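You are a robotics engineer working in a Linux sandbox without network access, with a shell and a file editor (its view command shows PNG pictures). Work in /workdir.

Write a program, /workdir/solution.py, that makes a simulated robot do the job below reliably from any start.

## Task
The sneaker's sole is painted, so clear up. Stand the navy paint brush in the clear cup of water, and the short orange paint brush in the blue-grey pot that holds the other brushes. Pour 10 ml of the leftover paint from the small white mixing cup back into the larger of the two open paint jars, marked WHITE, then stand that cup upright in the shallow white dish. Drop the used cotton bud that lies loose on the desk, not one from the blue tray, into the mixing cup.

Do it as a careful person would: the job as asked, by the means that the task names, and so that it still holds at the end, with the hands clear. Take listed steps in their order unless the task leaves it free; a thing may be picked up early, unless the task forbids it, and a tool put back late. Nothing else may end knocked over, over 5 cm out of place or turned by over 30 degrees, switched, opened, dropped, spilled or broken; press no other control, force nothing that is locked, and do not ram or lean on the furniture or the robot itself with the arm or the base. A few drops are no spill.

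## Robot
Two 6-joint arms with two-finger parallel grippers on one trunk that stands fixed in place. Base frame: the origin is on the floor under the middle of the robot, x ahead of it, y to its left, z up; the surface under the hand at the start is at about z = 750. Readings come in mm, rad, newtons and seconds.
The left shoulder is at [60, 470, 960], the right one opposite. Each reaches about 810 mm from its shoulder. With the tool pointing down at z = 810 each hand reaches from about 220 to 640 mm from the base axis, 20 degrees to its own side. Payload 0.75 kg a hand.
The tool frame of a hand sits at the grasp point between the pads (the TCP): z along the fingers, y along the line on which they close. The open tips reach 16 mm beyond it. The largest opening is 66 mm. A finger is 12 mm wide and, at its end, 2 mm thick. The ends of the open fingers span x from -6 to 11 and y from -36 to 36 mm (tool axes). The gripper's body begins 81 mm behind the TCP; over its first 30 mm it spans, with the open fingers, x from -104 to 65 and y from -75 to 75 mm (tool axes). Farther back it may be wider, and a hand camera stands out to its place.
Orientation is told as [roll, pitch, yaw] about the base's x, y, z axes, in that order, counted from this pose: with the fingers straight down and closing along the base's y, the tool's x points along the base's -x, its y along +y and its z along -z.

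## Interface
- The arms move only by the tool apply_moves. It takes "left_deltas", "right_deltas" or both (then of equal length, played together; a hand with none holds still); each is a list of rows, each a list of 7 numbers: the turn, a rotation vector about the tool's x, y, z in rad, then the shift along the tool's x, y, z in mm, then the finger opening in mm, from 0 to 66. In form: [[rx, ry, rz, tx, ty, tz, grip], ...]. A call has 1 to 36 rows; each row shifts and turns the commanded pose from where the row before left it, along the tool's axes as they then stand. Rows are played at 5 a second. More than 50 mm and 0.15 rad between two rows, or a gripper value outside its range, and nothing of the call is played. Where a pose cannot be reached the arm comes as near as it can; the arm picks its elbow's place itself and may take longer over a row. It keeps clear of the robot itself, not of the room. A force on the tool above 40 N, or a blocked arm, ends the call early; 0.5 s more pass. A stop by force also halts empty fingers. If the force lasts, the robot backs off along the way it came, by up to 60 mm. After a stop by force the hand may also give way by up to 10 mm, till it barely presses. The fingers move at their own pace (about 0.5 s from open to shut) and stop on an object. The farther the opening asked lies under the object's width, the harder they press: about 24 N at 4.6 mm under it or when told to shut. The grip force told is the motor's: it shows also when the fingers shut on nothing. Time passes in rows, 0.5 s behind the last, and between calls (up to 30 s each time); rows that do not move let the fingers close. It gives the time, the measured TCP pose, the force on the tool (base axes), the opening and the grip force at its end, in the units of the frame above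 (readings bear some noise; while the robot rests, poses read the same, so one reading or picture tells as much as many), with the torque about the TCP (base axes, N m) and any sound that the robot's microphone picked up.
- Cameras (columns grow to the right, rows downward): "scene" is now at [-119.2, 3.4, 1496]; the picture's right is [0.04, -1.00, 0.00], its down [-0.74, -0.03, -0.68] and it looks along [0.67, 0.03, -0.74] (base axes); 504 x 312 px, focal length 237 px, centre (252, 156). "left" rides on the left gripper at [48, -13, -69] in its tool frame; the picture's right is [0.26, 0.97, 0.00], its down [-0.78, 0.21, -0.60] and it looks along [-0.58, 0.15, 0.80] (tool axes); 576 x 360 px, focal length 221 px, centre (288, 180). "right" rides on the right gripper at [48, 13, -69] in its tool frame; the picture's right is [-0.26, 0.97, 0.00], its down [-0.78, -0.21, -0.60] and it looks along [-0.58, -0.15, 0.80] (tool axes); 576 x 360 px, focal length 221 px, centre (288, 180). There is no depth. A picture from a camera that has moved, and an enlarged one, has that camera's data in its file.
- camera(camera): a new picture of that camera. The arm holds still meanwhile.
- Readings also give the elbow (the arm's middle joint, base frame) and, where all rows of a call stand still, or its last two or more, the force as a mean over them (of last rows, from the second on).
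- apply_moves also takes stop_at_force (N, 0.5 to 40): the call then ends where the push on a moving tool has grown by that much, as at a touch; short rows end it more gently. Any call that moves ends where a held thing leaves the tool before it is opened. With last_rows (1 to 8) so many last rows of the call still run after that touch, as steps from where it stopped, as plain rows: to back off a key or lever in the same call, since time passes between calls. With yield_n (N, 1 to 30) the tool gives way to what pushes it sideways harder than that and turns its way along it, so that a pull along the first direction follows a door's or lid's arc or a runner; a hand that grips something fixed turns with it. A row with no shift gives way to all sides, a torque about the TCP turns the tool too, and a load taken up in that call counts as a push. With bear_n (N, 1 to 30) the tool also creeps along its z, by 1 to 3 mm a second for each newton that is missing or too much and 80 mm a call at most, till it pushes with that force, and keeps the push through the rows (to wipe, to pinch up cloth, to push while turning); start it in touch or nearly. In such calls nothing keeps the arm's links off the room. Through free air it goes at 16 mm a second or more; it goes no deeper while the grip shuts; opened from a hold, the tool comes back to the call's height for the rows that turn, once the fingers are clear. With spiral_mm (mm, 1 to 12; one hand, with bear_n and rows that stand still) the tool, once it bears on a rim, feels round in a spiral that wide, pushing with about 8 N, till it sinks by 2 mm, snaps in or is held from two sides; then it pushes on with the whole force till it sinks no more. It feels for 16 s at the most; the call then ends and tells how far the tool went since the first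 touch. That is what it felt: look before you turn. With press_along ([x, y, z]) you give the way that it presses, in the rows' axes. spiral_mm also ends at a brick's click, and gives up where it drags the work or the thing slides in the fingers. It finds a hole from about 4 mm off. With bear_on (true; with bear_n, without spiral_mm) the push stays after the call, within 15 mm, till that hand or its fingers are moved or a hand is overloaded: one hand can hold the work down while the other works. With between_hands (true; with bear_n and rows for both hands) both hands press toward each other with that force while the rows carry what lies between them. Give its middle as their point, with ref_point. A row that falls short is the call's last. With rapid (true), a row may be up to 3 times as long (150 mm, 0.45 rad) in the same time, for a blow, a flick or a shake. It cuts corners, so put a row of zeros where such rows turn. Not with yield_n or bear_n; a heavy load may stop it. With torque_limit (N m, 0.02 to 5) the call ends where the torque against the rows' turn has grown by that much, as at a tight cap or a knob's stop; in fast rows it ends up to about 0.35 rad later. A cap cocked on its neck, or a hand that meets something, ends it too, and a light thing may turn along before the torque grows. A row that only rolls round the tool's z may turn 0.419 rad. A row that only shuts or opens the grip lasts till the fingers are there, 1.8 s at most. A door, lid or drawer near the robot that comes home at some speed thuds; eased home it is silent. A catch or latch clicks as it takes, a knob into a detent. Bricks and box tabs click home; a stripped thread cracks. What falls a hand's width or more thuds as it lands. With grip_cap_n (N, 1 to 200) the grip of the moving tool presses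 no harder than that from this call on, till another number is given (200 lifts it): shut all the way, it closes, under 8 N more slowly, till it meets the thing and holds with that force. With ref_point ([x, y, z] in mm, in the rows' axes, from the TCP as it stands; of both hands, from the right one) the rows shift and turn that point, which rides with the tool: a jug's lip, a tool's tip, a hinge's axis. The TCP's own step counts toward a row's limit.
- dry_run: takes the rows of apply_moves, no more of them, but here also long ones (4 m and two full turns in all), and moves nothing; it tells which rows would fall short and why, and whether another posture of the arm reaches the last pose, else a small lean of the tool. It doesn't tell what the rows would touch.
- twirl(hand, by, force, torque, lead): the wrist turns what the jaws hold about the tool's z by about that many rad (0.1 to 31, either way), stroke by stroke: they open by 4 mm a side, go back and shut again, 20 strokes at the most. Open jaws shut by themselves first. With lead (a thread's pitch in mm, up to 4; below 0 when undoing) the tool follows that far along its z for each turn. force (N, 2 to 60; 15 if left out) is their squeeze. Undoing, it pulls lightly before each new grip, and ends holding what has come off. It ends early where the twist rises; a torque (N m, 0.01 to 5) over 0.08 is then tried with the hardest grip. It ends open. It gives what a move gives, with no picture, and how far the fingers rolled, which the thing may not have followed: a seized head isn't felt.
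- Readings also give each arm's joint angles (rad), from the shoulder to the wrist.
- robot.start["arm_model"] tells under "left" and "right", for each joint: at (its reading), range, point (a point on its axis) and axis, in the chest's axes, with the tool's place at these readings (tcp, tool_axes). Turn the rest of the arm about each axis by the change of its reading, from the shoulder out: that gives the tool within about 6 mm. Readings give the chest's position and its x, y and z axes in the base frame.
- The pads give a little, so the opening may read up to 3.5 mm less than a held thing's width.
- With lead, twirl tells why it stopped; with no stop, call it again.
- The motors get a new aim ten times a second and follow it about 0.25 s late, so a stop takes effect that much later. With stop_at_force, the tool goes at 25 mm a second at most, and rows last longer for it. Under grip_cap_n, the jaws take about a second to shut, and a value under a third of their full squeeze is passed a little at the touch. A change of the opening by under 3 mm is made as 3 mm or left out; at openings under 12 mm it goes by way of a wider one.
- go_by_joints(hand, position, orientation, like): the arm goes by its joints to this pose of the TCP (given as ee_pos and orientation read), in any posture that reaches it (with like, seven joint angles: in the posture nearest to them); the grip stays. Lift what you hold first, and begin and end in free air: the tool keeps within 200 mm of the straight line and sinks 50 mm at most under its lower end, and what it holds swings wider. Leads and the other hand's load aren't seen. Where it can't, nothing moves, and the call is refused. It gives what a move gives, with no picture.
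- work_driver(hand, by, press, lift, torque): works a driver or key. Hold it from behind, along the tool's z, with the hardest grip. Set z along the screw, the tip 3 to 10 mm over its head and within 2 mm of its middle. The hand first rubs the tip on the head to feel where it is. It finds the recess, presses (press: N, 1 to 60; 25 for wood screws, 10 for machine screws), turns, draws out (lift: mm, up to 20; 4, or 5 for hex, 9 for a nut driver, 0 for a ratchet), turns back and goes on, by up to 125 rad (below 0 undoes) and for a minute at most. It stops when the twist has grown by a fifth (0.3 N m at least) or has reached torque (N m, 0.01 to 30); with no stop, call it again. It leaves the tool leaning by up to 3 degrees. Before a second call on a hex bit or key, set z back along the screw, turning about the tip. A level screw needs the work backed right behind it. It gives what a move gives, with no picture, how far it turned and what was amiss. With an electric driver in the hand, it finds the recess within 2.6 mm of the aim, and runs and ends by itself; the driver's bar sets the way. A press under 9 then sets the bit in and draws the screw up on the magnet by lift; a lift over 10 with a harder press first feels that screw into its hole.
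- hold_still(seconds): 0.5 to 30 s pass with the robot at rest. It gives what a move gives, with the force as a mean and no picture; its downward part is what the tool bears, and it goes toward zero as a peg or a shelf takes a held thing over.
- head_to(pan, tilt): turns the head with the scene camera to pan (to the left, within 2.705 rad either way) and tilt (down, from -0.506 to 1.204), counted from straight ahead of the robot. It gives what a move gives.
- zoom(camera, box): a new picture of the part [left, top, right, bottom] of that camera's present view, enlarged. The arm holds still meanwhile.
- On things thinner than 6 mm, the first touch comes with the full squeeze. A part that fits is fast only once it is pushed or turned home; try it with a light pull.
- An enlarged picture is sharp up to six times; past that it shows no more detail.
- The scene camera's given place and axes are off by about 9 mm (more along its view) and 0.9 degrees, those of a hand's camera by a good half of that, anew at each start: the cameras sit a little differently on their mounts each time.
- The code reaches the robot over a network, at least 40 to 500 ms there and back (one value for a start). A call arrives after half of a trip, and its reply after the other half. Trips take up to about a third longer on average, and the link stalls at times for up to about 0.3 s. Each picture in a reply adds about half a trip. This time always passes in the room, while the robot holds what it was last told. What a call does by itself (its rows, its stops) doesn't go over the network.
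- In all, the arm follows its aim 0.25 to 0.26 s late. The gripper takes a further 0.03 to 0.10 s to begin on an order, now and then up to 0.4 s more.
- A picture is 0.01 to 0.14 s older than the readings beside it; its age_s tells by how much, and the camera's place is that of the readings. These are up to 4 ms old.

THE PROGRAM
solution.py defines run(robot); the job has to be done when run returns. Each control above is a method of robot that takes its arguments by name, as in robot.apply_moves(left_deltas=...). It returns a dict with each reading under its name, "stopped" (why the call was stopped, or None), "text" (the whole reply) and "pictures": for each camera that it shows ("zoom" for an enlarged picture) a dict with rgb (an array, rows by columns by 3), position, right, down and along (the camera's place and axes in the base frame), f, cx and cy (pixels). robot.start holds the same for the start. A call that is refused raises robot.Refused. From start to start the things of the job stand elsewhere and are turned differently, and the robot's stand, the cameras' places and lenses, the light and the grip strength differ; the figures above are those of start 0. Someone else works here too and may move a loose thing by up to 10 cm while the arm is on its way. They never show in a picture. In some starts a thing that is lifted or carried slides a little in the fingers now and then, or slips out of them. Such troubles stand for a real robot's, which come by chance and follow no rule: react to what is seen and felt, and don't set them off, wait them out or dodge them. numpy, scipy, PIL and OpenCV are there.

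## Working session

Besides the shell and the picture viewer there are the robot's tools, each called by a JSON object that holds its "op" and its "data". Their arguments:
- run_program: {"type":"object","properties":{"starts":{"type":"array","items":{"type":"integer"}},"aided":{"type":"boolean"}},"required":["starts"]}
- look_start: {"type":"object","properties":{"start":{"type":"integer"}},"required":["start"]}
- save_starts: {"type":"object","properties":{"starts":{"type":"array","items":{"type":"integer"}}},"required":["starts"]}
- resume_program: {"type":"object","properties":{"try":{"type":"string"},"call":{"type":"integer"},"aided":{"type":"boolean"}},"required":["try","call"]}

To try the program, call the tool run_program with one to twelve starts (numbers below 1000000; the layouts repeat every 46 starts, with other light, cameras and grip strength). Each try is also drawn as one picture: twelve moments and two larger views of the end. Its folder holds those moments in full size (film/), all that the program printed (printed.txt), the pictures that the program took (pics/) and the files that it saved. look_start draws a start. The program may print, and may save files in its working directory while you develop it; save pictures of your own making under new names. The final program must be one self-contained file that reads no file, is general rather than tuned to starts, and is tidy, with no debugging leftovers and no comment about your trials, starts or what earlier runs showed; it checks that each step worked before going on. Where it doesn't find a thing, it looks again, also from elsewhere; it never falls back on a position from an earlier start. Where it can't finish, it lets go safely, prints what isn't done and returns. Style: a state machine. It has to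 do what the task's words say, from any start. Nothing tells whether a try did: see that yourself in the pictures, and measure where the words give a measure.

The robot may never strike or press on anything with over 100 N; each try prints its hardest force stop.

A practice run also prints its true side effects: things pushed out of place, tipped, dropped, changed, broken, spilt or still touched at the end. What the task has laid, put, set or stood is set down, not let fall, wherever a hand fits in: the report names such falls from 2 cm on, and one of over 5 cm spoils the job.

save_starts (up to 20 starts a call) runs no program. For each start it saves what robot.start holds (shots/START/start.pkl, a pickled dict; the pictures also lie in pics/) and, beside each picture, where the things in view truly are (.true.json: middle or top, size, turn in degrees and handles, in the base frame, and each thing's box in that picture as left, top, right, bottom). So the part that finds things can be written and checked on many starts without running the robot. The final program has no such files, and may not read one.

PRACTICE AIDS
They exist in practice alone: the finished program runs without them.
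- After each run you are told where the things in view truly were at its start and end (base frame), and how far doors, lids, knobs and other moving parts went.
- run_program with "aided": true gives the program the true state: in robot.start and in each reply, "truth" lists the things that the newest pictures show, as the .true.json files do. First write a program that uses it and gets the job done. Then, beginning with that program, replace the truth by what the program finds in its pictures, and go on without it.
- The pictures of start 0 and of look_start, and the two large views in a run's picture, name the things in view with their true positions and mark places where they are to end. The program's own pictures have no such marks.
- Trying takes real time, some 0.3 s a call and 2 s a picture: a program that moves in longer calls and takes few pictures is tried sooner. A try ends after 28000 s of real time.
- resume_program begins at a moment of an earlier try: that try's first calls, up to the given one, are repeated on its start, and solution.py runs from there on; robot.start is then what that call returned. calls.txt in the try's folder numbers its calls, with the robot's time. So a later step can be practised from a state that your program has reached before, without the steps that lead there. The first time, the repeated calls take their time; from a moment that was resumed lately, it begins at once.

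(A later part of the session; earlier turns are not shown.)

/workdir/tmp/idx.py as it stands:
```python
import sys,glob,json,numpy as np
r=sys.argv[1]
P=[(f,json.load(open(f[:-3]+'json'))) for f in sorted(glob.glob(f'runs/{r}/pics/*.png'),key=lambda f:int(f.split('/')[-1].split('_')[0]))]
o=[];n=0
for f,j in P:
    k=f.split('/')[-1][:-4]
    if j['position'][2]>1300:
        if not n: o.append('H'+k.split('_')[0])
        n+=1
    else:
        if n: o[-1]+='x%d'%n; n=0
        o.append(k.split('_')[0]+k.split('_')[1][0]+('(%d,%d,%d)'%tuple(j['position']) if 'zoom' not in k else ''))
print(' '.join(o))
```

View /workdir/tmp/a.png

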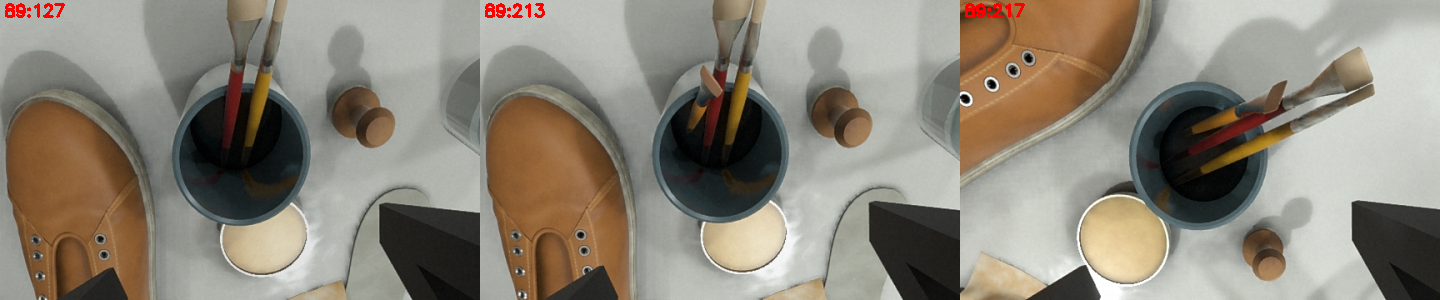

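{"op": "run_program", "data": {"starts": [312,313,314,315,316,317,318,319,320,321,322,323]}}

```text
start 312: the program ran to its end; ended at 579 s after 324 calls; force stops 0; side effects: none; picture: runs/057_start312/film.png
truly, at the start (base frame, mm): navy paint brush middle [288.0, -313.0, 753.0], turned 137.0 degrees; rinsing cup middle [437.0, -160.0, 793.0], turned -177.0 degrees; short orange paint brush middle [309.0, -118.0, 753.0], turned -56.0 degrees; brush pot middle [455.0, -325.0, 800.0], turned 180.0 degrees; mixing cup middle [226.0, 47.0, 773.0], turned 0.0 degrees; white paint jar middle [359.0, 22.0, 771.0], turned 54.0 degrees; white paint dish middle [223.0, 330.0, 764.0], turned -114.0 degrees; cotton bud middle [473.0, -29.0, 752.0], turned -161.0 degrees; yellow jar cap middle [434.0, 246.0, 789.0], turned -90.0 degrees; folded cleaning cloth middle [505.0, 110.0, 753.0], its own corners [[567.0, 180.0, 751.0], [560.0, 180.0, 753.0], [561.0, 176.0, 754.0], [565.0, 173.0, 756.0]], 27% lying open; yellow paint jar middle [434.0, 246.0, 771.0], turned -90.0 degrees; wax dauber middle [442.0, -242.0, 785.0], turned 180.0 degrees; red jar cap middle [497.0, 266.0, 789.0], turned -90.0 degrees; black jar cap middle [436.0, 322.0, 789.0], turned -90.0 degrees; red paint jar middle [497.0, 266.0, 771.0], turned -90.0 degrees; black paint jar middle [436.0, 322.0, 771.0], turned -90.0 degrees
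truly, at the end (base frame, mm): navy paint brush middle [463.0, -177.0, 842.0], turned 148.0 degrees; rinsing cup middle [437.0, -160.0, 793.0], turned -177.0 degrees; short orange paint brush middle [472.0, -325.0, 822.0], turned 57.0 degrees; brush pot middle [455.0, -325.0, 800.0], turned 180.0 degrees; mixing cup middle [226.0, 392.0, 780.0], turned 44.0 degrees; white paint jar middle [359.0, 22.0, 771.0], turned 54.0 degrees; white paint dish middle [226.0, 391.0, 764.0], turned -114.0 degrees; cotton bud middle [215.0, 409.0, 800.0], turned 121.0 degrees; black jar cap middle [436.0, 322.0, 789.0], turned -90.0 degrees; sponge middle [470.0, 530.0, 766.0]; small spray bottle middle [480.0, 670.0, 862.0], turned -150.0 degrees; black paint jar middle [436.0, 322.0, 771.0], turned -90.0 degrees; yellow jar cap middle [434.0, 246.0, 789.0], turned -90.0 degrees; wax dauber middle [442.0, -242.0, 785.0], turned 180.0 degrees; red jar cap middle [497.0, 266.0, 789.0], turned -90.0 degrees; yellow paint jar middle [434.0, 246.0, 771.0], turned -90.0 degrees
truly, parts that move: small spray bottle trigger turns from 0 (shut) to 20 (open) degrees: -0 at the start, -0 to -0 on the way, -0 at the end
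by its level the jar has got 10.4 ml

start 313: the program ran to its end; ended at 610 s after 393 calls; force stops 0; side effects: none; picture: runs/057_start313/film.png
truly, at the start (base frame, mm): navy paint brush middle [398.0, -436.0, 753.0], turned -91.0 degrees; rinsing cup middle [461.0, -122.0, 793.0], turned 165.0 degrees; short orange paint brush middle [333.0, -73.0, 753.0], turned 93.0 degrees; brush pot middle [505.0, -325.0, 800.0], turned 180.0 degrees; mixing cup middle [227.0, -8.0, 773.0], turned 85.0 degrees; white paint jar middle [387.0, 125.0, 771.0], turned 13.0 degrees; white paint dish middle [287.0, 169.0, 764.0], turned 97.0 degrees; cotton bud middle [568.0, -26.0, 752.0], turned -130.0 degrees; yellow paint brush middle [484.0, -319.0, 837.0], turned -178.0 degrees; wax dauber middle [492.0, -242.0, 785.0], turned 180.0 degrees; yellow jar cap middle [484.0, 246.0, 789.0], turned -90.0 degrees; yellow paint jar middle [484.0, 246.0, 771.0], turned -90.0 degrees; folded cleaning cloth middle [555.0, 110.0, 753.0], its own corners [[617.0, 180.0, 751.0], [610.0, 180.0, 753.0], [611.0, 176.0, 754.0], [615.0, 173.0, 756.0]], 27% lying open; black jar cap middle [486.0, 322.0, 789.0], turned -90.0 degrees; red jar cap middle [547.0, 266.0, 789.0], turned -90.0 degrees; middle desk drawer middle [309.0, 25.0, 633.0], slid to 0.0 (shut 0.0, open 220.0)
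truly, at the end (base frame, mm): navy paint brush middle [436.0, -133.0, 844.0], turned -3.0 degrees; rinsing cup middle [468.0, -134.0, 793.0], turned 165.0 degrees; short orange paint brush middle [521.0, -326.0, 822.0], turned -57.0 degrees; brush pot middle [505.0, -325.0, 800.0], turned 180.0 degrees; mixing cup middle [287.0, 169.0, 780.0], turned 129.0 degrees; white paint jar middle [387.0, 125.0, 771.0], turned 13.0 degrees; white paint dish middle [287.0, 169.0, 764.0], turned 97.0 degrees; cotton bud middle [288.0, 189.0, 800.0], turned 77.0 degrees; black jar cap middle [486.0, 322.0, 789.0], turned -90.0 degrees; sponge middle [520.0, 530.0, 766.0]; black paint jar middle [486.0, 322.0, 771.0], turned -90.0 degrees; small spray bottle middle [530.0, 670.0, 862.0], turned -150.0 degrees; yellow jar cap middle [484.0, 246.0, 789.0], turned -90.0 degrees; yellow paint jar middle [484.0, 246.0, 771.0], turned -90.0 degrees; wax dauber middle [492.0, -242.0, 785.0], turned 180.0 degrees; red jar cap middle [547.0, 266.0, 789.0], turned -90.0 degrees
truly, parts that move: middle desk drawer slides from 0 (shut) to 220 (open) mm: 0 at the start, 0 to 0 on the way, 0 at the end; small spray bottle trigger turns from 0 (shut) to 20 (open) degrees: -0 at the start, -0 to -0 on the way, -0 at the end; right desk drawer slides from 0 (shut) to 220 (open) mm: 0 at the start, 0 to 0 on the way, 0 at the end
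trouble: the cup of water does not show where it was
by its level the jar has got 9.8 ml

start 314: the program ran to its end; ended at 596 s after 349 calls; force stops 0; side effects: none; picture: runs/057_start314/film.png
truly, at the start (base frame, mm): navy paint brush middle [226.0, -300.0, 753.0], turned -93.0 degrees; rinsing cup middle [465.0, -113.0, 793.0], turned -163.0 degrees; short orange paint brush middle [285.0, -106.0, 753.0], turned 27.0 degrees; brush pot middle [505.0, -275.0, 800.0], turned 180.0 degrees; mixing cup middle [233.0, 108.0, 773.0], turned -150.0 degrees; white paint jar middle [399.0, 225.0, 771.0], turned -154.0 degrees; white paint dish middle [299.0, 386.0, 764.0], turned -154.0 degrees; cotton bud middle [474.0, 40.0, 752.0], turned 69.0 degrees; red paint brush middle [485.0, -282.0, 838.0], turned 179.0 degrees; yellow paint brush middle [484.0, -269.0, 837.0], turned -178.0 degrees; wax dauber middle [492.0, -192.0, 785.0], turned 180.0 degrees; yellow jar cap middle [484.0, 296.0, 789.0], turned -90.0 degrees; yellow paint jar middle [484.0, 296.0, 771.0], turned -90.0 degrees; folded cleaning cloth middle [555.0, 160.0, 753.0], its own corners [[617.0, 230.0, 751.0], [610.0, 230.0, 753.0], [611.0, 226.0, 754.0], [615.0, 223.0, 756.0]], 27% lying open; red jar cap middle [547.0, 316.0, 789.0], turned -90.0 degrees; black jar cap middle [486.0, 372.0, 789.0], turned -90.0 degrees
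truly, at the end (base frame, mm): navy paint brush middle [434.0, -110.0, 842.0], turned -5.0 degrees; rinsing cup middle [465.0, -113.0, 793.0], turned -163.0 degrees; short orange paint brush middle [522.0, -274.0, 822.0], turned 60.0 degrees; brush pot middle [505.0, -275.0, 800.0], turned 180.0 degrees; mixing cup middle [296.0, 384.0, 780.0], turned -62.0 degrees; white paint jar middle [399.0, 225.0, 771.0], turned -154.0 degrees; white paint dish middle [299.0, 386.0, 764.0], turned -154.0 degrees; cotton bud middle [279.0, 389.0, 797.0], turned 166.0 degrees; black jar cap middle [486.0, 372.0, 789.0], turned -90.0 degrees; black paint jar middle [486.0, 372.0, 771.0], turned -90.0 degrees; yellow jar cap middle [484.0, 296.0, 789.0], turned -90.0 degrees; sponge middle [520.0, 580.0, 766.0]; yellow paint jar middle [484.0, 296.0, 771.0], turned -90.0 degrees; red jar cap middle [547.0, 316.0, 789.0], turned -90.0 degrees; kitchen scale tare button middle [504.0, -655.0, 769.0], slid to -0.0 (shut 0.0, open 2.0); small spray bottle middle [530.0, 720.0, 862.0], turned -150.0 degrees
truly, parts that move: kitchen scale tare button slides from 0 (shut) to 2 (open) mm: -0 at the start, -0 to -0 on the way, -0 at the end; left desk drawer slides from 0 (shut) to 220 (open) mm: 0 at the start, 0 to 0 on the way, 0 at the end; middle desk drawer slides from 0 (shut) to 220 (open) mm: 0 at the start, 0 to 0 on the way, 0 at the end; right desk drawer slides from 0 (shut) to 220 (open) mm: 0 at the start, 0 to 0 on the way, 0 at the end
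by its level the jar has got 9.4 ml
trouble: the white dish does not show where it was expected

start 315: the program ran to its end; ended at 561 s after 355 calls; force stops 0; side effects: none; picture: runs/057_start315/film.png
truly, at the start (base frame, mm): navy paint brush middle [299.0, -362.0, 753.0], turned 61.0 degrees; rinsing cup middle [434.0, -96.0, 793.0], turned -55.0 degrees; short orange paint brush middle [249.0, -128.0, 753.0], turned 152.0 degrees; brush pot middle [455.0, -275.0, 800.0], turned 180.0 degrees; mixing cup middle [244.0, 59.0, 773.0], turned 126.0 degrees; white paint jar middle [235.0, 150.0, 771.0], turned -160.0 degrees; white paint dish middle [383.0, 188.0, 764.0], turned 14.0 degrees; cotton bud middle [445.0, 31.0, 752.0], turned -12.0 degrees; red paint brush middle [435.0, -282.0, 838.0], turned 179.0 degrees; yellow paint brush middle [434.0, -269.0, 837.0], turned -178.0 degrees; wax dauber middle [442.0, -192.0, 785.0], turned 180.0 degrees; open wax tin middle [540.0, -245.0, 760.0], turned 180.0 degrees; yellow jar cap middle [434.0, 296.0, 789.0], turned -90.0 degrees; folded cleaning cloth middle [505.0, 160.0, 753.0], its own corners [[567.0, 230.0, 751.0], [560.0, 230.0, 753.0], [561.0, 226.0, 754.0], [565.0, 223.0, 756.0]], 27% lying open; yellow paint jar middle [434.0, 296.0, 771.0], turned -90.0 degrees; brown sneaker middle [579.0, -385.0, 801.0], turned -176.0 degrees
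truly, at the end (base frame, mm): rinsing cup middle [434.0, -96.0, 793.0], turned -55.0 degrees; short orange paint brush middle [471.0, -270.0, 822.0], turned 73.0 degrees; brush pot middle [455.0, -275.0, 800.0], turned 180.0 degrees; mixing cup middle [384.0, 188.0, 780.0], turned -8.0 degrees; white paint jar middle [235.0, 150.0, 771.0], turned -160.0 degrees; white paint dish middle [383.0, 188.0, 764.0], turned 14.0 degrees; cotton bud middle [386.0, 208.0, 800.0], turned -104.0 degrees; red paint brush middle [434.0, -281.0, 837.0], turned 178.0 degrees; black jar cap middle [436.0, 372.0, 789.0], turned -90.0 degrees; yellow paint brush middle [434.0, -269.0, 837.0], turned -178.0 degrees; black paint jar middle [436.0, 372.0, 771.0], turned -90.0 degrees; yellow jar cap middle [434.0, 296.0, 789.0], turned -90.0 degrees; sponge middle [470.0, 580.0, 766.0]; yellow paint jar middle [434.0, 296.0, 771.0], turned -90.0 degrees; red jar cap middle [497.0, 316.0, 789.0], turned -90.0 degrees; kitchen scale tare button middle [454.0, -655.0, 769.0], slid to -0.0 (shut 0.0, open 2.0)
truly, parts that move: kitchen scale tare button slides from 0 (shut) to 2 (open) mm: -0 at the start, -0 to -0 on the way, -0 at the end
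by its level the jar has got 10.4 ml

start 316: the program ran to its end; ended at 461 s after 298 calls; force stops 0; side effects: none; picture: runs/057_start316/film.png
truly, at the start (base frame, mm): navy paint brush middle [393.0, -373.0, 753.0], turned -93.0 degrees; rinsing cup middle [522.0, -79.0, 793.0], turned -120.0 degrees; short orange paint brush middle [283.0, -70.0, 753.0], turned -111.0 degrees; brush pot middle [555.0, -275.0, 800.0], turned 180.0 degrees; mixing cup middle [319.0, 77.0, 773.0], turned 47.0 degrees; white paint jar middle [439.0, 123.0, 771.0], turned 178.0 degrees; white paint dish middle [444.0, 257.0, 764.0], turned 57.0 degrees; cotton bud middle [540.0, 32.0, 752.0], turned -50.0 degrees; red paint brush middle [535.0, -282.0, 838.0], turned 179.0 degrees; yellow paint brush middle [534.0, -269.0, 837.0], turned -178.0 degrees; wax dauber middle [542.0, -192.0, 785.0], turned 180.0 degrees; yellow jar cap middle [534.0, 296.0, 789.0], turned -90.0 degrees; yellow paint jar middle [534.0, 296.0, 771.0], turned -90.0 degrees; open wax tin middle [640.0, -245.0, 760.0], turned 180.0 degrees; folded cleaning cloth middle [605.0, 160.0, 753.0], its own corners [[667.0, 230.0, 751.0], [660.0, 230.0, 753.0], [661.0, 226.0, 754.0], [665.0, 223.0, 756.0]], 27% lying open; middle desk drawer middle [359.0, 75.0, 633.0], slid to 0.0 (shut 0.0, open 220.0)
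truly, at the end (base frame, mm): rinsing cup middle [522.0, -79.0, 793.0], turned -120.0 degrees; short orange paint brush middle [572.0, -273.0, 822.0], turned 64.0 degrees; brush pot middle [555.0, -275.0, 800.0], turned 180.0 degrees; mixing cup middle [445.0, 259.0, 780.0], turned -43.0 degrees; white paint jar middle [439.0, 123.0, 771.0], turned 178.0 degrees; white paint dish middle [444.0, 257.0, 764.0], turned 57.0 degrees; cotton bud middle [453.0, 277.0, 800.0], turned -118.0 degrees; black jar cap middle [536.0, 372.0, 789.0], turned -90.0 degrees; black paint jar middle [536.0, 372.0, 771.0], turned -90.0 degrees; yellow jar cap middle [534.0, 296.0, 789.0], turned -90.0 degrees; yellow paint jar middle [534.0, 296.0, 771.0], turned -90.0 degrees; sponge middle [570.0, 580.0, 766.0]; kitchen scale tare button middle [554.0, -655.0, 769.0], slid to -0.0 (shut 0.0, open 2.0); right desk drawer middle [359.0, -485.0, 633.0], slid to 0.0 (shut 0.0, open 220.0); red jar cap middle [597.0, 316.0, 789.0], turned -90.0 degrees; small spray bottle middle [580.0, 720.0, 862.0], turned -150.0 degrees
truly, parts that move: middle desk drawer slides from 0 (shut) to 220 (open) mm: 0 at the start, 0 to 0 on the way, 0 at the end; right desk drawer slides from 0 (shut) to 220 (open) mm: 0 at the start, 0 to 0 on the way, 0 at the end; kitchen scale tare button slides from 0 (shut) to 2 (open) mm: -0 at the start, -0 to -0 on the way, -0 at the end
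by its level the jar has got 10.1 ml

start 317: the program ran to its end; ended at 501 s after 350 calls; force stops 0; side effects: none; picture: runs/057_start317/film.png
truly, at the start (base frame, mm): navy paint brush middle [262.0, -246.0, 753.0], turned -45.0 degrees; rinsing cup middle [493.0, -170.0, 793.0], turned 5.0 degrees; short orange paint brush middle [390.0, -75.0, 753.0], turned 2.0 degrees; brush pot middle [505.0, -325.0, 800.0], turned 180.0 degrees; mixing cup middle [251.0, 72.0, 773.0], turned 146.0 degrees; white paint jar middle [404.0, 190.0, 771.0], turned 7.0 degrees; white paint dish middle [323.0, 286.0, 764.0], turned 125.0 degrees; cotton bud middle [519.0, -48.0, 752.0], turned -88.0 degrees; yellow paint brush middle [484.0, -319.0, 837.0], turned -178.0 degrees; yellow jar cap middle [484.0, 246.0, 789.0], turned -90.0 degrees; wax dauber middle [492.0, -242.0, 785.0], turned -180.0 degrees; yellow paint jar middle [484.0, 246.0, 771.0], turned -90.0 degrees; black jar cap middle [486.0, 322.0, 789.0], turned -90.0 degrees; folded cleaning cloth middle [555.0, 110.0, 753.0], its own corners [[617.0, 180.0, 751.0], [610.0, 181.0, 753.0], [611.0, 177.0, 754.0], [615.0, 173.0, 756.0]], 27% lying open; red jar cap middle [547.0, 266.0, 789.0], turned -90.0 degrees; middle desk drawer middle [309.0, 25.0, 633.0], slid to 0.0 (shut 0.0, open 220.0)
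truly, at the end (base frame, mm): rinsing cup middle [493.0, -170.0, 793.0], turned 5.0 degrees; short orange paint brush middle [521.0, -324.0, 821.0], turned -51.0 degrees; brush pot middle [505.0, -325.0, 800.0], turned 180.0 degrees; mixing cup middle [322.0, 289.0, 780.0], turned -171.0 degrees; white paint jar middle [404.0, 190.0, 771.0], turned 7.0 degrees; white paint dish middle [323.0, 286.0, 764.0], turned 125.0 degrees; cotton bud middle [317.0, 307.0, 799.0], turned -91.0 degrees; black jar cap middle [486.0, 322.0, 789.0], turned -90.0 degrees; sponge middle [520.0, 530.0, 766.0]; black paint jar middle [486.0, 322.0, 771.0], turned -90.0 degrees; small spray bottle middle [530.0, 670.0, 862.0], turned -150.0 degrees; yellow jar cap middle [484.0, 246.0, 789.0], turned -90.0 degrees; yellow paint jar middle [484.0, 246.0, 771.0], turned -90.0 degrees; wax dauber middle [492.0, -242.0, 785.0], turned -180.0 degrees; red jar cap middle [547.0, 266.0, 789.0], turned -90.0 degrees; kitchen scale tare button middle [504.0, -705.0, 769.0], slid to -0.0 (shut 0.0, open 2.0)
truly, parts that move: middle desk drawer slides from 0 (shut) to 220 (open) mm: 0 at the start, 0 to 0 on the way, 0 at the end; right desk drawer slides from 0 (shut) to 220 (open) mm: 0 at the start, 0 to 0 on the way, 0 at the end; small spray bottle trigger turns from 0 (shut) to 20 (open) degrees: -0 at the start, -0 to -0 on the way, -0 at the end; kitchen scale tare button slides from 0 (shut) to 2 (open) mm: -0 at the start, -0 to -0 on the way, -0 at the end
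by its level the jar has got 9.6 ml

start 318: the program ran to its end; ended at 570 s after 349 calls; force stops 0; side effects: none; picture: runs/057_start318/film.png
truly, at the start (base frame, mm): navy paint brush middle [335.0, -297.0, 753.0], turned 50.0 degrees; rinsing cup middle [491.0, -7.0, 793.0], turned -4.0 degrees; short orange paint brush middle [244.0, -52.0, 753.0], turned -112.0 degrees; brush pot middle [505.0, -225.0, 800.0], turned 180.0 degrees; mixing cup middle [265.0, 196.0, 773.0], turned 10.0 degrees; white paint jar middle [402.0, 356.0, 771.0], turned -65.0 degrees; white paint dish middle [271.0, 375.0, 764.0], turned 103.0 degrees; cotton bud middle [495.0, 82.0, 752.0], turned -9.0 degrees; yellow paint brush middle [484.0, -219.0, 837.0], turned -178.0 degrees; wax dauber middle [492.0, -142.0, 785.0], turned 180.0 degrees; yellow jar cap middle [484.0, 346.0, 789.0], turned -90.0 degrees; open wax tin middle [590.0, -195.0, 760.0], turned 180.0 degrees; yellow paint jar middle [484.0, 346.0, 771.0], turned -90.0 degrees; black jar cap middle [486.0, 422.0, 789.0], turned -90.0 degrees; red jar cap middle [547.0, 366.0, 789.0], turned -90.0 degrees; black paint jar middle [486.0, 422.0, 771.0], turned -90.0 degrees
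truly, at the end (base frame, mm): rinsing cup middle [492.0, -7.0, 793.0], turned -4.0 degrees; short orange paint brush middle [522.0, -223.0, 822.0], turned 62.0 degrees; brush pot middle [505.0, -225.0, 800.0], turned 180.0 degrees; mixing cup middle [269.0, 376.0, 780.0], turned 50.0 degrees; white paint jar middle [402.0, 356.0, 771.0], turned -65.0 degrees; white paint dish middle [271.0, 375.0, 764.0], turned 103.0 degrees; cotton bud middle [259.0, 392.0, 799.0], turned -60.0 degrees; black jar cap middle [486.0, 422.0, 789.0], turned -90.0 degrees; yellow jar cap middle [484.0, 346.0, 789.0], turned -90.0 degrees; black paint jar middle [486.0, 422.0, 771.0], turned -90.0 degrees; yellow paint jar middle [484.0, 346.0, 771.0], turned -90.0 degrees; kitchen scale tare button middle [504.0, -605.0, 769.0], slid to -0.0 (shut 0.0, open 2.0); red jar cap middle [547.0, 366.0, 789.0], turned -90.0 degrees; red paint jar middle [547.0, 366.0, 771.0], turned -90.0 degrees; sponge middle [520.0, 630.0, 766.0]; green jar cap middle [610.0, 378.0, 789.0], turned -90.0 degrees
truly, parts that move: kitchen scale tare button slides from 0 (shut) to 2 (open) mm: -0 at the start, -0 to -0 on the way, -0 at the end; middle desk drawer slides from 0 (shut) to 220 (open) mm: 0 at the start, 0 to 0 on the way, 0 at the end; left desk drawer slides from 0 (shut) to 220 (open) mm: 0 at the start, 0 to 0 on the way, 0 at the end
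trouble: the right arm fell short of a pose
by its level the jar has got 9.6 ml

start 319: the program ran to its end; ended at 591 s after 341 calls; force stops 0; side effects: none; picture: runs/057_start319/film.png
truly, at the start (base frame, mm): navy paint brush middle [267.0, -327.0, 753.0], turned 38.0 degrees; rinsing cup middle [497.0, -87.0, 793.0], turned 74.0 degrees; short orange paint brush middle [314.0, -150.0, 753.0], turned 171.0 degrees; brush pot middle [505.0, -325.0, 800.0], turned 180.0 degrees; mixing cup middle [397.0, -81.0, 773.0], turned 93.0 degrees; white paint jar middle [378.0, 124.0, 771.0], turned -21.0 degrees; white paint dish middle [392.0, 320.0, 764.0], turned 116.0 degrees; cotton bud middle [547.0, 10.0, 752.0], turned 148.0 degrees; red paint brush middle [485.0, -332.0, 838.0], turned 179.0 degrees; yellow paint brush middle [484.0, -319.0, 837.0], turned -178.0 degrees; wax dauber middle [492.0, -242.0, 785.0], turned -180.0 degrees; yellow jar cap middle [484.0, 246.0, 789.0], turned -90.0 degrees; open wax tin middle [590.0, -295.0, 760.0], turned 180.0 degrees; yellow paint jar middle [484.0, 246.0, 771.0], turned -90.0 degrees; folded cleaning cloth middle [555.0, 110.0, 753.0], its own corners [[617.0, 180.0, 751.0], [610.0, 181.0, 753.0], [611.0, 177.0, 754.0], [615.0, 173.0, 756.0]], 27% lying open; red jar cap middle [547.0, 266.0, 789.0], turned -90.0 degrees
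truly, at the end (base frame, mm): navy paint brush middle [519.0, -108.0, 842.0], turned 138.0 degrees; rinsing cup middle [497.0, -87.0, 793.0], turned 74.0 degrees; short orange paint brush middle [521.0, -325.0, 821.0], turned 53.0 degrees; brush pot middle [505.0, -325.0, 800.0], turned 180.0 degrees; mixing cup middle [391.0, 320.0, 780.0], turned -161.0 degrees; white paint jar middle [378.0, 124.0, 771.0], turned -21.0 degrees; white paint dish middle [392.0, 320.0, 764.0], turned 116.0 degrees; cotton bud middle [395.0, 340.0, 800.0], turned 79.0 degrees; black jar cap middle [486.0, 322.0, 789.0], turned -90.0 degrees; sponge middle [520.0, 530.0, 766.0]; small spray bottle middle [530.0, 670.0, 862.0], turned -150.0 degrees; black paint jar middle [486.0, 322.0, 771.0], turned -90.0 degrees; yellow jar cap middle [484.0, 246.0, 789.0], turned -90.0 degrees; wax dauber middle [492.0, -242.0, 785.0], turned -180.0 degrees; yellow paint jar middle [484.0, 246.0, 771.0], turned -90.0 degrees; red jar cap middle [547.0, 266.0, 789.0], turned -90.0 degrees
truly, parts that move: small spray bottle trigger turns from 0 (shut) to 20 (open) degrees: -0 at the start, -0 to -0 on the way, -0 at the end; right desk drawer slides from 0 (shut) to 220 (open) mm: 0 at the start, 0 to 0 on the way, 0 at the end
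trouble: the navy brush does not show where it was expected
by its level the jar has got 9.4 ml

start 320: the program ran to its end; ended at 686 s after 378 calls; force stops 0; side effects: none; picture: runs/057_start320/film.png
truly, at the start (base frame, mm): navy paint brush middle [293.0, -107.0, 753.0], turned 137.0 degrees; rinsing cup middle [494.0, -45.0, 793.0], turned 19.0 degrees; short orange paint brush middle [331.0, -4.0, 753.0], turned -174.0 degrees; brush pot middle [505.0, -225.0, 800.0], turned 180.0 degrees; mixing cup middle [367.0, 176.0, 773.0], turned 94.0 degrees; white paint jar middle [328.0, 265.0, 771.0], turned -147.0 degrees; white paint dish middle [384.0, 419.0, 764.0], turned -164.0 degrees; cotton bud middle [471.0, 53.0, 752.0], turned -165.0 degrees; yellow jar cap middle [484.0, 346.0, 789.0], turned -90.0 degrees; yellow paint jar middle [484.0, 346.0, 771.0], turned -90.0 degrees; red paint brush middle [485.0, -232.0, 838.0], turned 179.0 degrees; yellow paint brush middle [484.0, -219.0, 837.0], turned -178.0 degrees; folded cleaning cloth middle [555.0, 210.0, 753.0], its own corners [[617.0, 280.0, 751.0], [610.0, 280.0, 753.0], [611.0, 276.0, 754.0], [615.0, 273.0, 756.0]], 27% lying open; red jar cap middle [547.0, 366.0, 789.0], turned -90.0 degrees; black jar cap middle [486.0, 422.0, 789.0], turned -90.0 degrees; wax dauber middle [492.0, -142.0, 785.0], turned 180.0 degrees
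truly, at the end (base frame, mm): navy paint brush middle [525.0, -44.0, 842.0], turned -178.0 degrees; rinsing cup middle [494.0, -45.0, 793.0], turned 19.0 degrees; short orange paint brush middle [521.0, -228.0, 822.0], turned 42.0 degrees; brush pot middle [505.0, -225.0, 800.0], turned 180.0 degrees; mixing cup middle [385.0, 419.0, 780.0], turned 104.0 degrees; white paint jar middle [328.0, 265.0, 771.0], turned -147.0 degrees; white paint dish middle [384.0, 419.0, 764.0], turned -164.0 degrees; cotton bud middle [370.0, 432.0, 800.0], turned 136.0 degrees; black jar cap middle [486.0, 422.0, 789.0], turned -90.0 degrees; yellow jar cap middle [484.0, 346.0, 789.0], turned -90.0 degrees; black paint jar middle [486.0, 422.0, 771.0], turned -90.0 degrees; yellow paint jar middle [484.0, 346.0, 771.0], turned -90.0 degrees; kitchen scale tare button middle [504.0, -605.0, 769.0], slid to -0.0 (shut 0.0, open 2.0); red jar cap middle [547.0, 366.0, 789.0], turned -90.0 degrees; red paint jar middle [547.0, 366.0, 771.0], turned -90.0 degrees; sponge middle [520.0, 630.0, 766.0]
truly, parts that move: kitchen scale tare button slides from 0 (shut) to 2 (open) mm: -0 at the start, -0 to -0 on the way, -0 at the end; middle desk drawer slides from 0 (shut) to 220 (open) mm: 0 at the start, 0 to 0 on the way, 0 at the end
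by its level the jar has got 9.9 ml

start 321: the program ran to its end; ended at 478 s after 303 calls; force stops 0; side effects: none; picture: runs/057_start321/film.png
truly, at the start (base frame, mm): navy paint brush middle [280.0, -371.0, 753.0], turned -135.0 degrees; rinsing cup middle [469.0, -75.0, 793.0], turned 134.0 degrees; short orange paint brush middle [315.0, -19.0, 753.0], turned -14.0 degrees; brush pot middle [505.0, -275.0, 800.0], turned 180.0 degrees; mixing cup middle [356.0, 162.0, 773.0], turned 124.0 degrees; white paint jar middle [383.0, 46.0, 771.0], turned 15.0 degrees; white paint dish middle [364.0, 359.0, 764.0], turned 30.0 degrees; cotton bud middle [510.0, 20.0, 752.0], turned 0.0 degrees; red paint brush middle [485.0, -282.0, 838.0], turned 179.0 degrees; yellow paint brush middle [484.0, -269.0, 837.0], turned -178.0 degrees; wax dauber middle [492.0, -192.0, 785.0], turned 180.0 degrees; open wax tin middle [590.0, -245.0, 760.0], turned 180.0 degrees; yellow jar cap middle [484.0, 296.0, 789.0], turned -90.0 degrees; yellow paint jar middle [484.0, 296.0, 771.0], turned -90.0 degrees; folded cleaning cloth middle [555.0, 160.0, 753.0], its own corners [[617.0, 230.0, 751.0], [610.0, 230.0, 753.0], [611.0, 226.0, 754.0], [615.0, 223.0, 756.0]], 27% lying open; black jar cap middle [486.0, 372.0, 789.0], turned -90.0 degrees
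truly, at the end (base frame, mm): navy paint brush middle [441.0, -91.0, 845.0], turned 26.0 degrees; rinsing cup middle [469.0, -75.0, 793.0], turned 134.0 degrees; short orange paint brush middle [521.0, -269.0, 822.0], turned 76.0 degrees; brush pot middle [505.0, -275.0, 800.0], turned 180.0 degrees; mixing cup middle [364.0, 357.0, 780.0], turned 139.0 degrees; white paint jar middle [383.0, 46.0, 771.0], turned 15.0 degrees; white paint dish middle [364.0, 359.0, 764.0], turned 30.0 degrees; cotton bud middle [364.0, 365.0, 792.0], turned -91.0 degrees; black jar cap middle [486.0, 372.0, 789.0], turned -90.0 degrees; black paint jar middle [486.0, 372.0, 771.0], turned -90.0 degrees; yellow jar cap middle [484.0, 296.0, 789.0], turned -90.0 degrees; sponge middle [520.0, 580.0, 766.0]; yellow paint jar middle [484.0, 296.0, 771.0], turned -90.0 degrees; red jar cap middle [547.0, 316.0, 789.0], turned -90.0 degrees; kitchen scale tare button middle [504.0, -655.0, 769.0], slid to -0.0 (shut 0.0, open 2.0); small spray bottle middle [530.0, 720.0, 862.0], turned -150.0 degrees
truly, parts that move: kitchen scale tare button slides from 0 (shut) to 2 (open) mm: -0 at the start, -0 to -0 on the way, -0 at the end
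by its level the jar has got 10.0 ml

start 322: the program ran to its end; ended at 558 s after 297 calls; force stops 0; side effects: none; picture: runs/057_start322/film.png
truly, at the start (base frame, mm): navy paint brush middle [391.0, -273.0, 753.0], turned 79.0 degrees; rinsing cup middle [490.0, -2.0, 793.0], turned -123.0 degrees; short orange paint brush middle [296.0, 21.0, 753.0], turned 166.0 degrees; brush pot middle [505.0, -225.0, 800.0], turned 180.0 degrees; mixing cup middle [343.0, 189.0, 773.0], turned 171.0 degrees; white paint jar middle [439.0, 181.0, 771.0], turned 26.0 degrees; white paint dish middle [314.0, 403.0, 764.0], turned 56.0 degrees; cotton bud middle [514.0, 84.0, 752.0], turned -163.0 degrees; red paint brush middle [485.0, -232.0, 838.0], turned 179.0 degrees; yellow paint brush middle [484.0, -219.0, 837.0], turned -178.0 degrees; wax dauber middle [492.0, -142.0, 785.0], turned -180.0 degrees; yellow jar cap middle [484.0, 346.0, 789.0], turned -90.0 degrees; yellow paint jar middle [484.0, 346.0, 771.0], turned -90.0 degrees; folded cleaning cloth middle [555.0, 210.0, 753.0], its own corners [[617.0, 280.0, 751.0], [610.0, 281.0, 753.0], [611.0, 277.0, 754.0], [615.0, 273.0, 756.0]], 27% lying open; red jar cap middle [547.0, 366.0, 789.0], turned -90.0 degrees; black jar cap middle [486.0, 422.0, 789.0], turned -90.0 degrees
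truly, at the end (base frame, mm): navy paint brush middle [481.0, -33.0, 844.0], turned 72.0 degrees; rinsing cup middle [490.0, -2.0, 793.0], turned -123.0 degrees; short orange paint brush middle [521.0, -226.0, 821.0], turned 50.0 degrees; brush pot middle [505.0, -225.0, 800.0], turned 180.0 degrees; mixing cup middle [315.0, 403.0, 780.0], turned -21.0 degrees; white paint jar middle [439.0, 181.0, 771.0], turned 26.0 degrees; white paint dish middle [314.0, 403.0, 764.0], turned 56.0 degrees; cotton bud middle [314.0, 388.0, 796.0], turned 91.0 degrees; black jar cap middle [486.0, 422.0, 789.0], turned -90.0 degrees; yellow jar cap middle [484.0, 346.0, 789.0], turned -90.0 degrees; black paint jar middle [486.0, 422.0, 771.0], turned -90.0 degrees; yellow paint jar middle [484.0, 346.0, 771.0], turned -90.0 degrees; red jar cap middle [547.0, 366.0, 789.0], turned -90.0 degrees; kitchen scale tare button middle [504.0, -605.0, 769.0], slid to -0.0 (shut 0.0, open 2.0); red paint jar middle [547.0, 366.0, 771.0], turned -90.0 degrees; sponge middle [520.0, 630.0, 766.0]
truly, parts that move: kitchen scale tare button slides from 0 (shut) to 2 (open) mm: -0 at the start, -0 to -0 on the way, -0 at the end
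by its level the jar has got 9.3 ml

start 323: the program ran to its end; ended at 503 s after 303 calls; force stops 0; side effects: none; picture: runs/057_start323/film.png
truly, at the start (base frame, mm): navy paint brush middle [385.0, -324.0, 753.0], turned 97.0 degrees; rinsing cup middle [460.0, -56.0, 793.0], turned 113.0 degrees; short orange paint brush middle [287.0, -37.0, 753.0], turned -86.0 degrees; brush pot middle [505.0, -325.0, 800.0], turned 180.0 degrees; mixing cup middle [391.0, 81.0, 773.0], turned -84.0 degrees; white paint jar middle [320.0, 89.0, 771.0], turned -12.0 degrees; white paint dish middle [262.0, 199.0, 764.0], turned -133.0 degrees; cotton bud middle [556.0, -80.0, 752.0], turned 34.0 degrees; yellow paint brush middle [484.0, -319.0, 837.0], turned -178.0 degrees; yellow jar cap middle [484.0, 246.0, 789.0], turned -90.0 degrees; wax dauber middle [492.0, -242.0, 785.0], turned -180.0 degrees; yellow paint jar middle [484.0, 246.0, 771.0], turned -90.0 degrees; folded cleaning cloth middle [555.0, 110.0, 753.0], its own corners [[617.0, 180.0, 751.0], [610.0, 181.0, 753.0], [611.0, 177.0, 754.0], [615.0, 173.0, 756.0]], 27% lying open; red jar cap middle [547.0, 266.0, 789.0], turned -90.0 degrees; black jar cap middle [486.0, 322.0, 789.0], turned -90.0 degrees; red paint jar middle [547.0, 266.0, 771.0], turned -90.0 degrees
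truly, at the end (base frame, mm): navy paint brush middle [430.0, -70.0, 844.0], turned 30.0 degrees; rinsing cup middle [459.0, -55.0, 793.0], turned 114.0 degrees; short orange paint brush middle [521.0, -328.0, 822.0], turned -65.0 degrees; brush pot middle [505.0, -325.0, 800.0], turned 180.0 degrees; mixing cup middle [262.0, 199.0, 780.0], turned 154.0 degrees; white paint jar middle [320.0, 89.0, 771.0], turned -12.0 degrees; white paint dish middle [262.0, 199.0, 764.0], turned -133.0 degrees; cotton bud middle [273.0, 212.0, 797.0], turned -136.0 degrees; black jar cap middle [486.0, 322.0, 789.0], turned -90.0 degrees; sponge middle [520.0, 530.0, 766.0]; small spray bottle middle [530.0, 670.0, 862.0], turned -150.0 degrees; black paint jar middle [486.0, 322.0, 771.0], turned -90.0 degrees; yellow jar cap middle [484.0, 246.0, 789.0], turned -90.0 degrees; yellow paint jar middle [484.0, 246.0, 771.0], turned -90.0 degrees; wax dauber middle [492.0, -242.0, 785.0], turned -180.0 degrees; red jar cap middle [547.0, 266.0, 789.0], turned -90.0 degrees
truly, parts that move: small spray bottle trigger turns from 0 (shut) to 20 (open) degrees: -0 at the start, -0 to -0 on the way, -0 at the end; middle desk drawer slides from 0 (shut) to 220 (open) mm: 0 at the start, 0 to 0 on the way, 0 at the end; right desk drawer slides from 0 (shut) to 220 (open) mm: 0 at the start, 0 to 0 on the way, 0 at the end
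by its level the jar has got 9.4 ml
```

```bash
cd /workdir && ./py tmp/sheet2.py 057_start312 057_start313 057_start314 057_start315 057_start316 057_start317 && cp tmp/a.png tmp/a1.png && ./py tmp/sheet2.py 057_start318 057_start319 057_start320 057_start321 057_start322 057_start323 && cp tmp/a.png tmp/a2.png; for r in 057_start313 057_start314 057_start318; do echo $r; ./py tmp/idx.py $r; done
```

```text
057_start313
H000x1 000l(237,38,1143) 000r(259,-164,1177) H004x7 014l(281,186,1063) 018l(356,122,1069) 021l(318,148,1060) 025l(348,176,1062) H029x6 038r(315,-168,1062) 042r(369,-137,1066) 045r(353,-131,1057) 050r(372,-92,1057) H054x6 063l(221,236,927) 064z 067l(304,233,882) 068z 073l(218,149,882) 074z 078l(310,183,939) 079z 082l(398,193,902) 083z 087l(317,96,894) 088z 092l(179,78,950) 093z 097l(272,59,900) 098z 102l(153,-6,905) 103z 109r(373,-179,1005) 110z 114r(393,-83,958) 115z 119r(468,-205,962) 120z 123r(446,-326,1064) 124z 128r(458,-100,941) 129z 133r(401,-449,881) 148r(403,-444,897) 151r(462,-168,969) H152x2 161r(462,-171,963) H165x6 177r(488,-194,959) H178x1 181r(477,-189,959) H182x1 185r(474,-198,959) H186x2 196r(418,-158,1036) 197z H200x6 209r(391,-178,1015) 210z 213r(401,-94,960) 214z 217r(469,-216,963) 218z 225r(328,31,860) 240r(326,31,875) 245r(508,-285,1068) H246x2 255r(442,-327,1071) 256z H259x6 268l(299,22,863) 276l(298,23,873) 279l(417,286,875) 283l(413,252,918) 284z 287l(397,201,921) 288z 292l(376,129,920) 295l(375,126,921) 302l(412,255,920) 303z 308l(415,287,873) 311l(413,255,920) 312z 315l(396,198,922) 316z 320l(374,125,920) 323l(373,122,921) 330l(411,254,919) 331z 335l(417,286,874) 339l(414,253,921) 340z 343l(398,199,923) 344z 348l(371,121,920) 351l(371,118,919) 358l(412,254,919) 359z 363l(368,331,863) 369l(355,301,907) 370z 373l(314,243,872) 381l(247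,204,933) 382z H385x6 396r(495,-66,848) 413r(488,-70,848) 417r(309,147,952) H418x2 428l(250,198,965) 429z H432
057_start314
H000x1 000l(287,104,1105) 000r(273,-138,1103) H005x7 015l(346,250,1062) 019l(437,205,1067) 023l(388,223,1058) 027l(413,256,1062) H031x6 040r(299,-234,1060) 044r(357,-212,1068) 048r(360,-186,1059) 052r(364,-169,1060) H056x6 065l(218,397,935) 066z 070l(276,450,885) 071z 075l(257,339,883) 076z 080l(313,271,944) 081z 085l(394,300,901) 086z 090l(342,189,897) 091z 095l(179,193,951) 096z 100l(264,179,906) 101z 105l(168,106,905) 106z 112r(373,-176,1008) 113z 117r(391,-79,961) 118z 122r(469,-184,968) 123z 126r(441,-287,1064) 127z 134l(392,100,959) 135z 141r(231,-273,898) 161r(232,-272,910) 166r(486,-172,1014) H167x2 176r(414,-142,1037) 177z H181x6 191r(372,-75,873) 207r(371,-75,885) 212r(522,-323,1058) H213x2 222r(440,-288,1070) 223z H227x6 236l(310,128,881) 244l(308,129,889) 247l(425,387,882) 251l(418,351,917) 252z 255l(404,300,916) 256z 260l(386,234,913) 264l(387,232,913) 271l(415,354,918) 272z 276l(424,382,880) 279l(418,353,916) 280z 284l(404,306,912) 285z 289l(388,239,911) 292l(388,237,910) 299l(418,360,912) 300z 304l(374,546,862) 308l(355,518,893) 309z 312l(376,546,865) H316x6 324l(284,554,859) 327l(280,524,890) 328z 332l(285,448,871) 340l(246,392,933) 341z H344x6 356l(481,128,850) 370l(478,131,867) 374l(300,369,965) H375x2 383l(250,387,970) 384z 387l(307,372,974) 388z H391
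057_start318
H000x1 000l(285,241,1185) 000r(295,-70,1102) H004x7 014l(318,248,1063) 018l(408,199,1067) 022l(381,203,1059) 026l(388,251,1061) H030x6 039r(301,-196,1061) 043r(357,-165,1066) 047r(341,-159,1056) 051r(361,-123,1058) H055x6 064l(202,393,940) 065z 069l(255,443,883) 070z 074l(215,322,884) 075z 079l(306,373,945) 080z 084l(377,423,902) 085z 089l(350,296,900) 090z 094l(192,261,950) 095z 099l(283,261,907) 100z 104l(189,172,905) 105z 111r(402,-76,1003) 112z 115r(383,0,949) 116z 120r(456,-98,950) 121z 124r(438,-242,1068) 125z 131l(414,119,966) 132z 138r(327,-333,899) 155r(326,-332,915) 161r(491,-119,983) H162x8 184r(406,-74,1007) 185z H188x6 197l(244,-68,895) 213l(243,-65,899) 217l(303,-79,897) H225x6 234r(275,-186,838) 253r(272,-188,845) 259r(553,-255,1076) H260x2 269r(437,-240,1075) 270z H273x6 281l(320,239,881) 290l(324,240,893) 293l(388,520,886) 297l(390,480,924) 298z 301l(390,421,922) 302z 306l(389,348,915) 309l(390,345,915) 316l(392,480,924) 317z 322l(304,553,874) 325l(298,512,910) 326z 329l(278,454,884) 339l(217,387,931) 340z H343x6 354l(389,75,827) 369l(388,76,840) 373l(253,386,965) H374x2 383l(219,382,967) 384z H387
```

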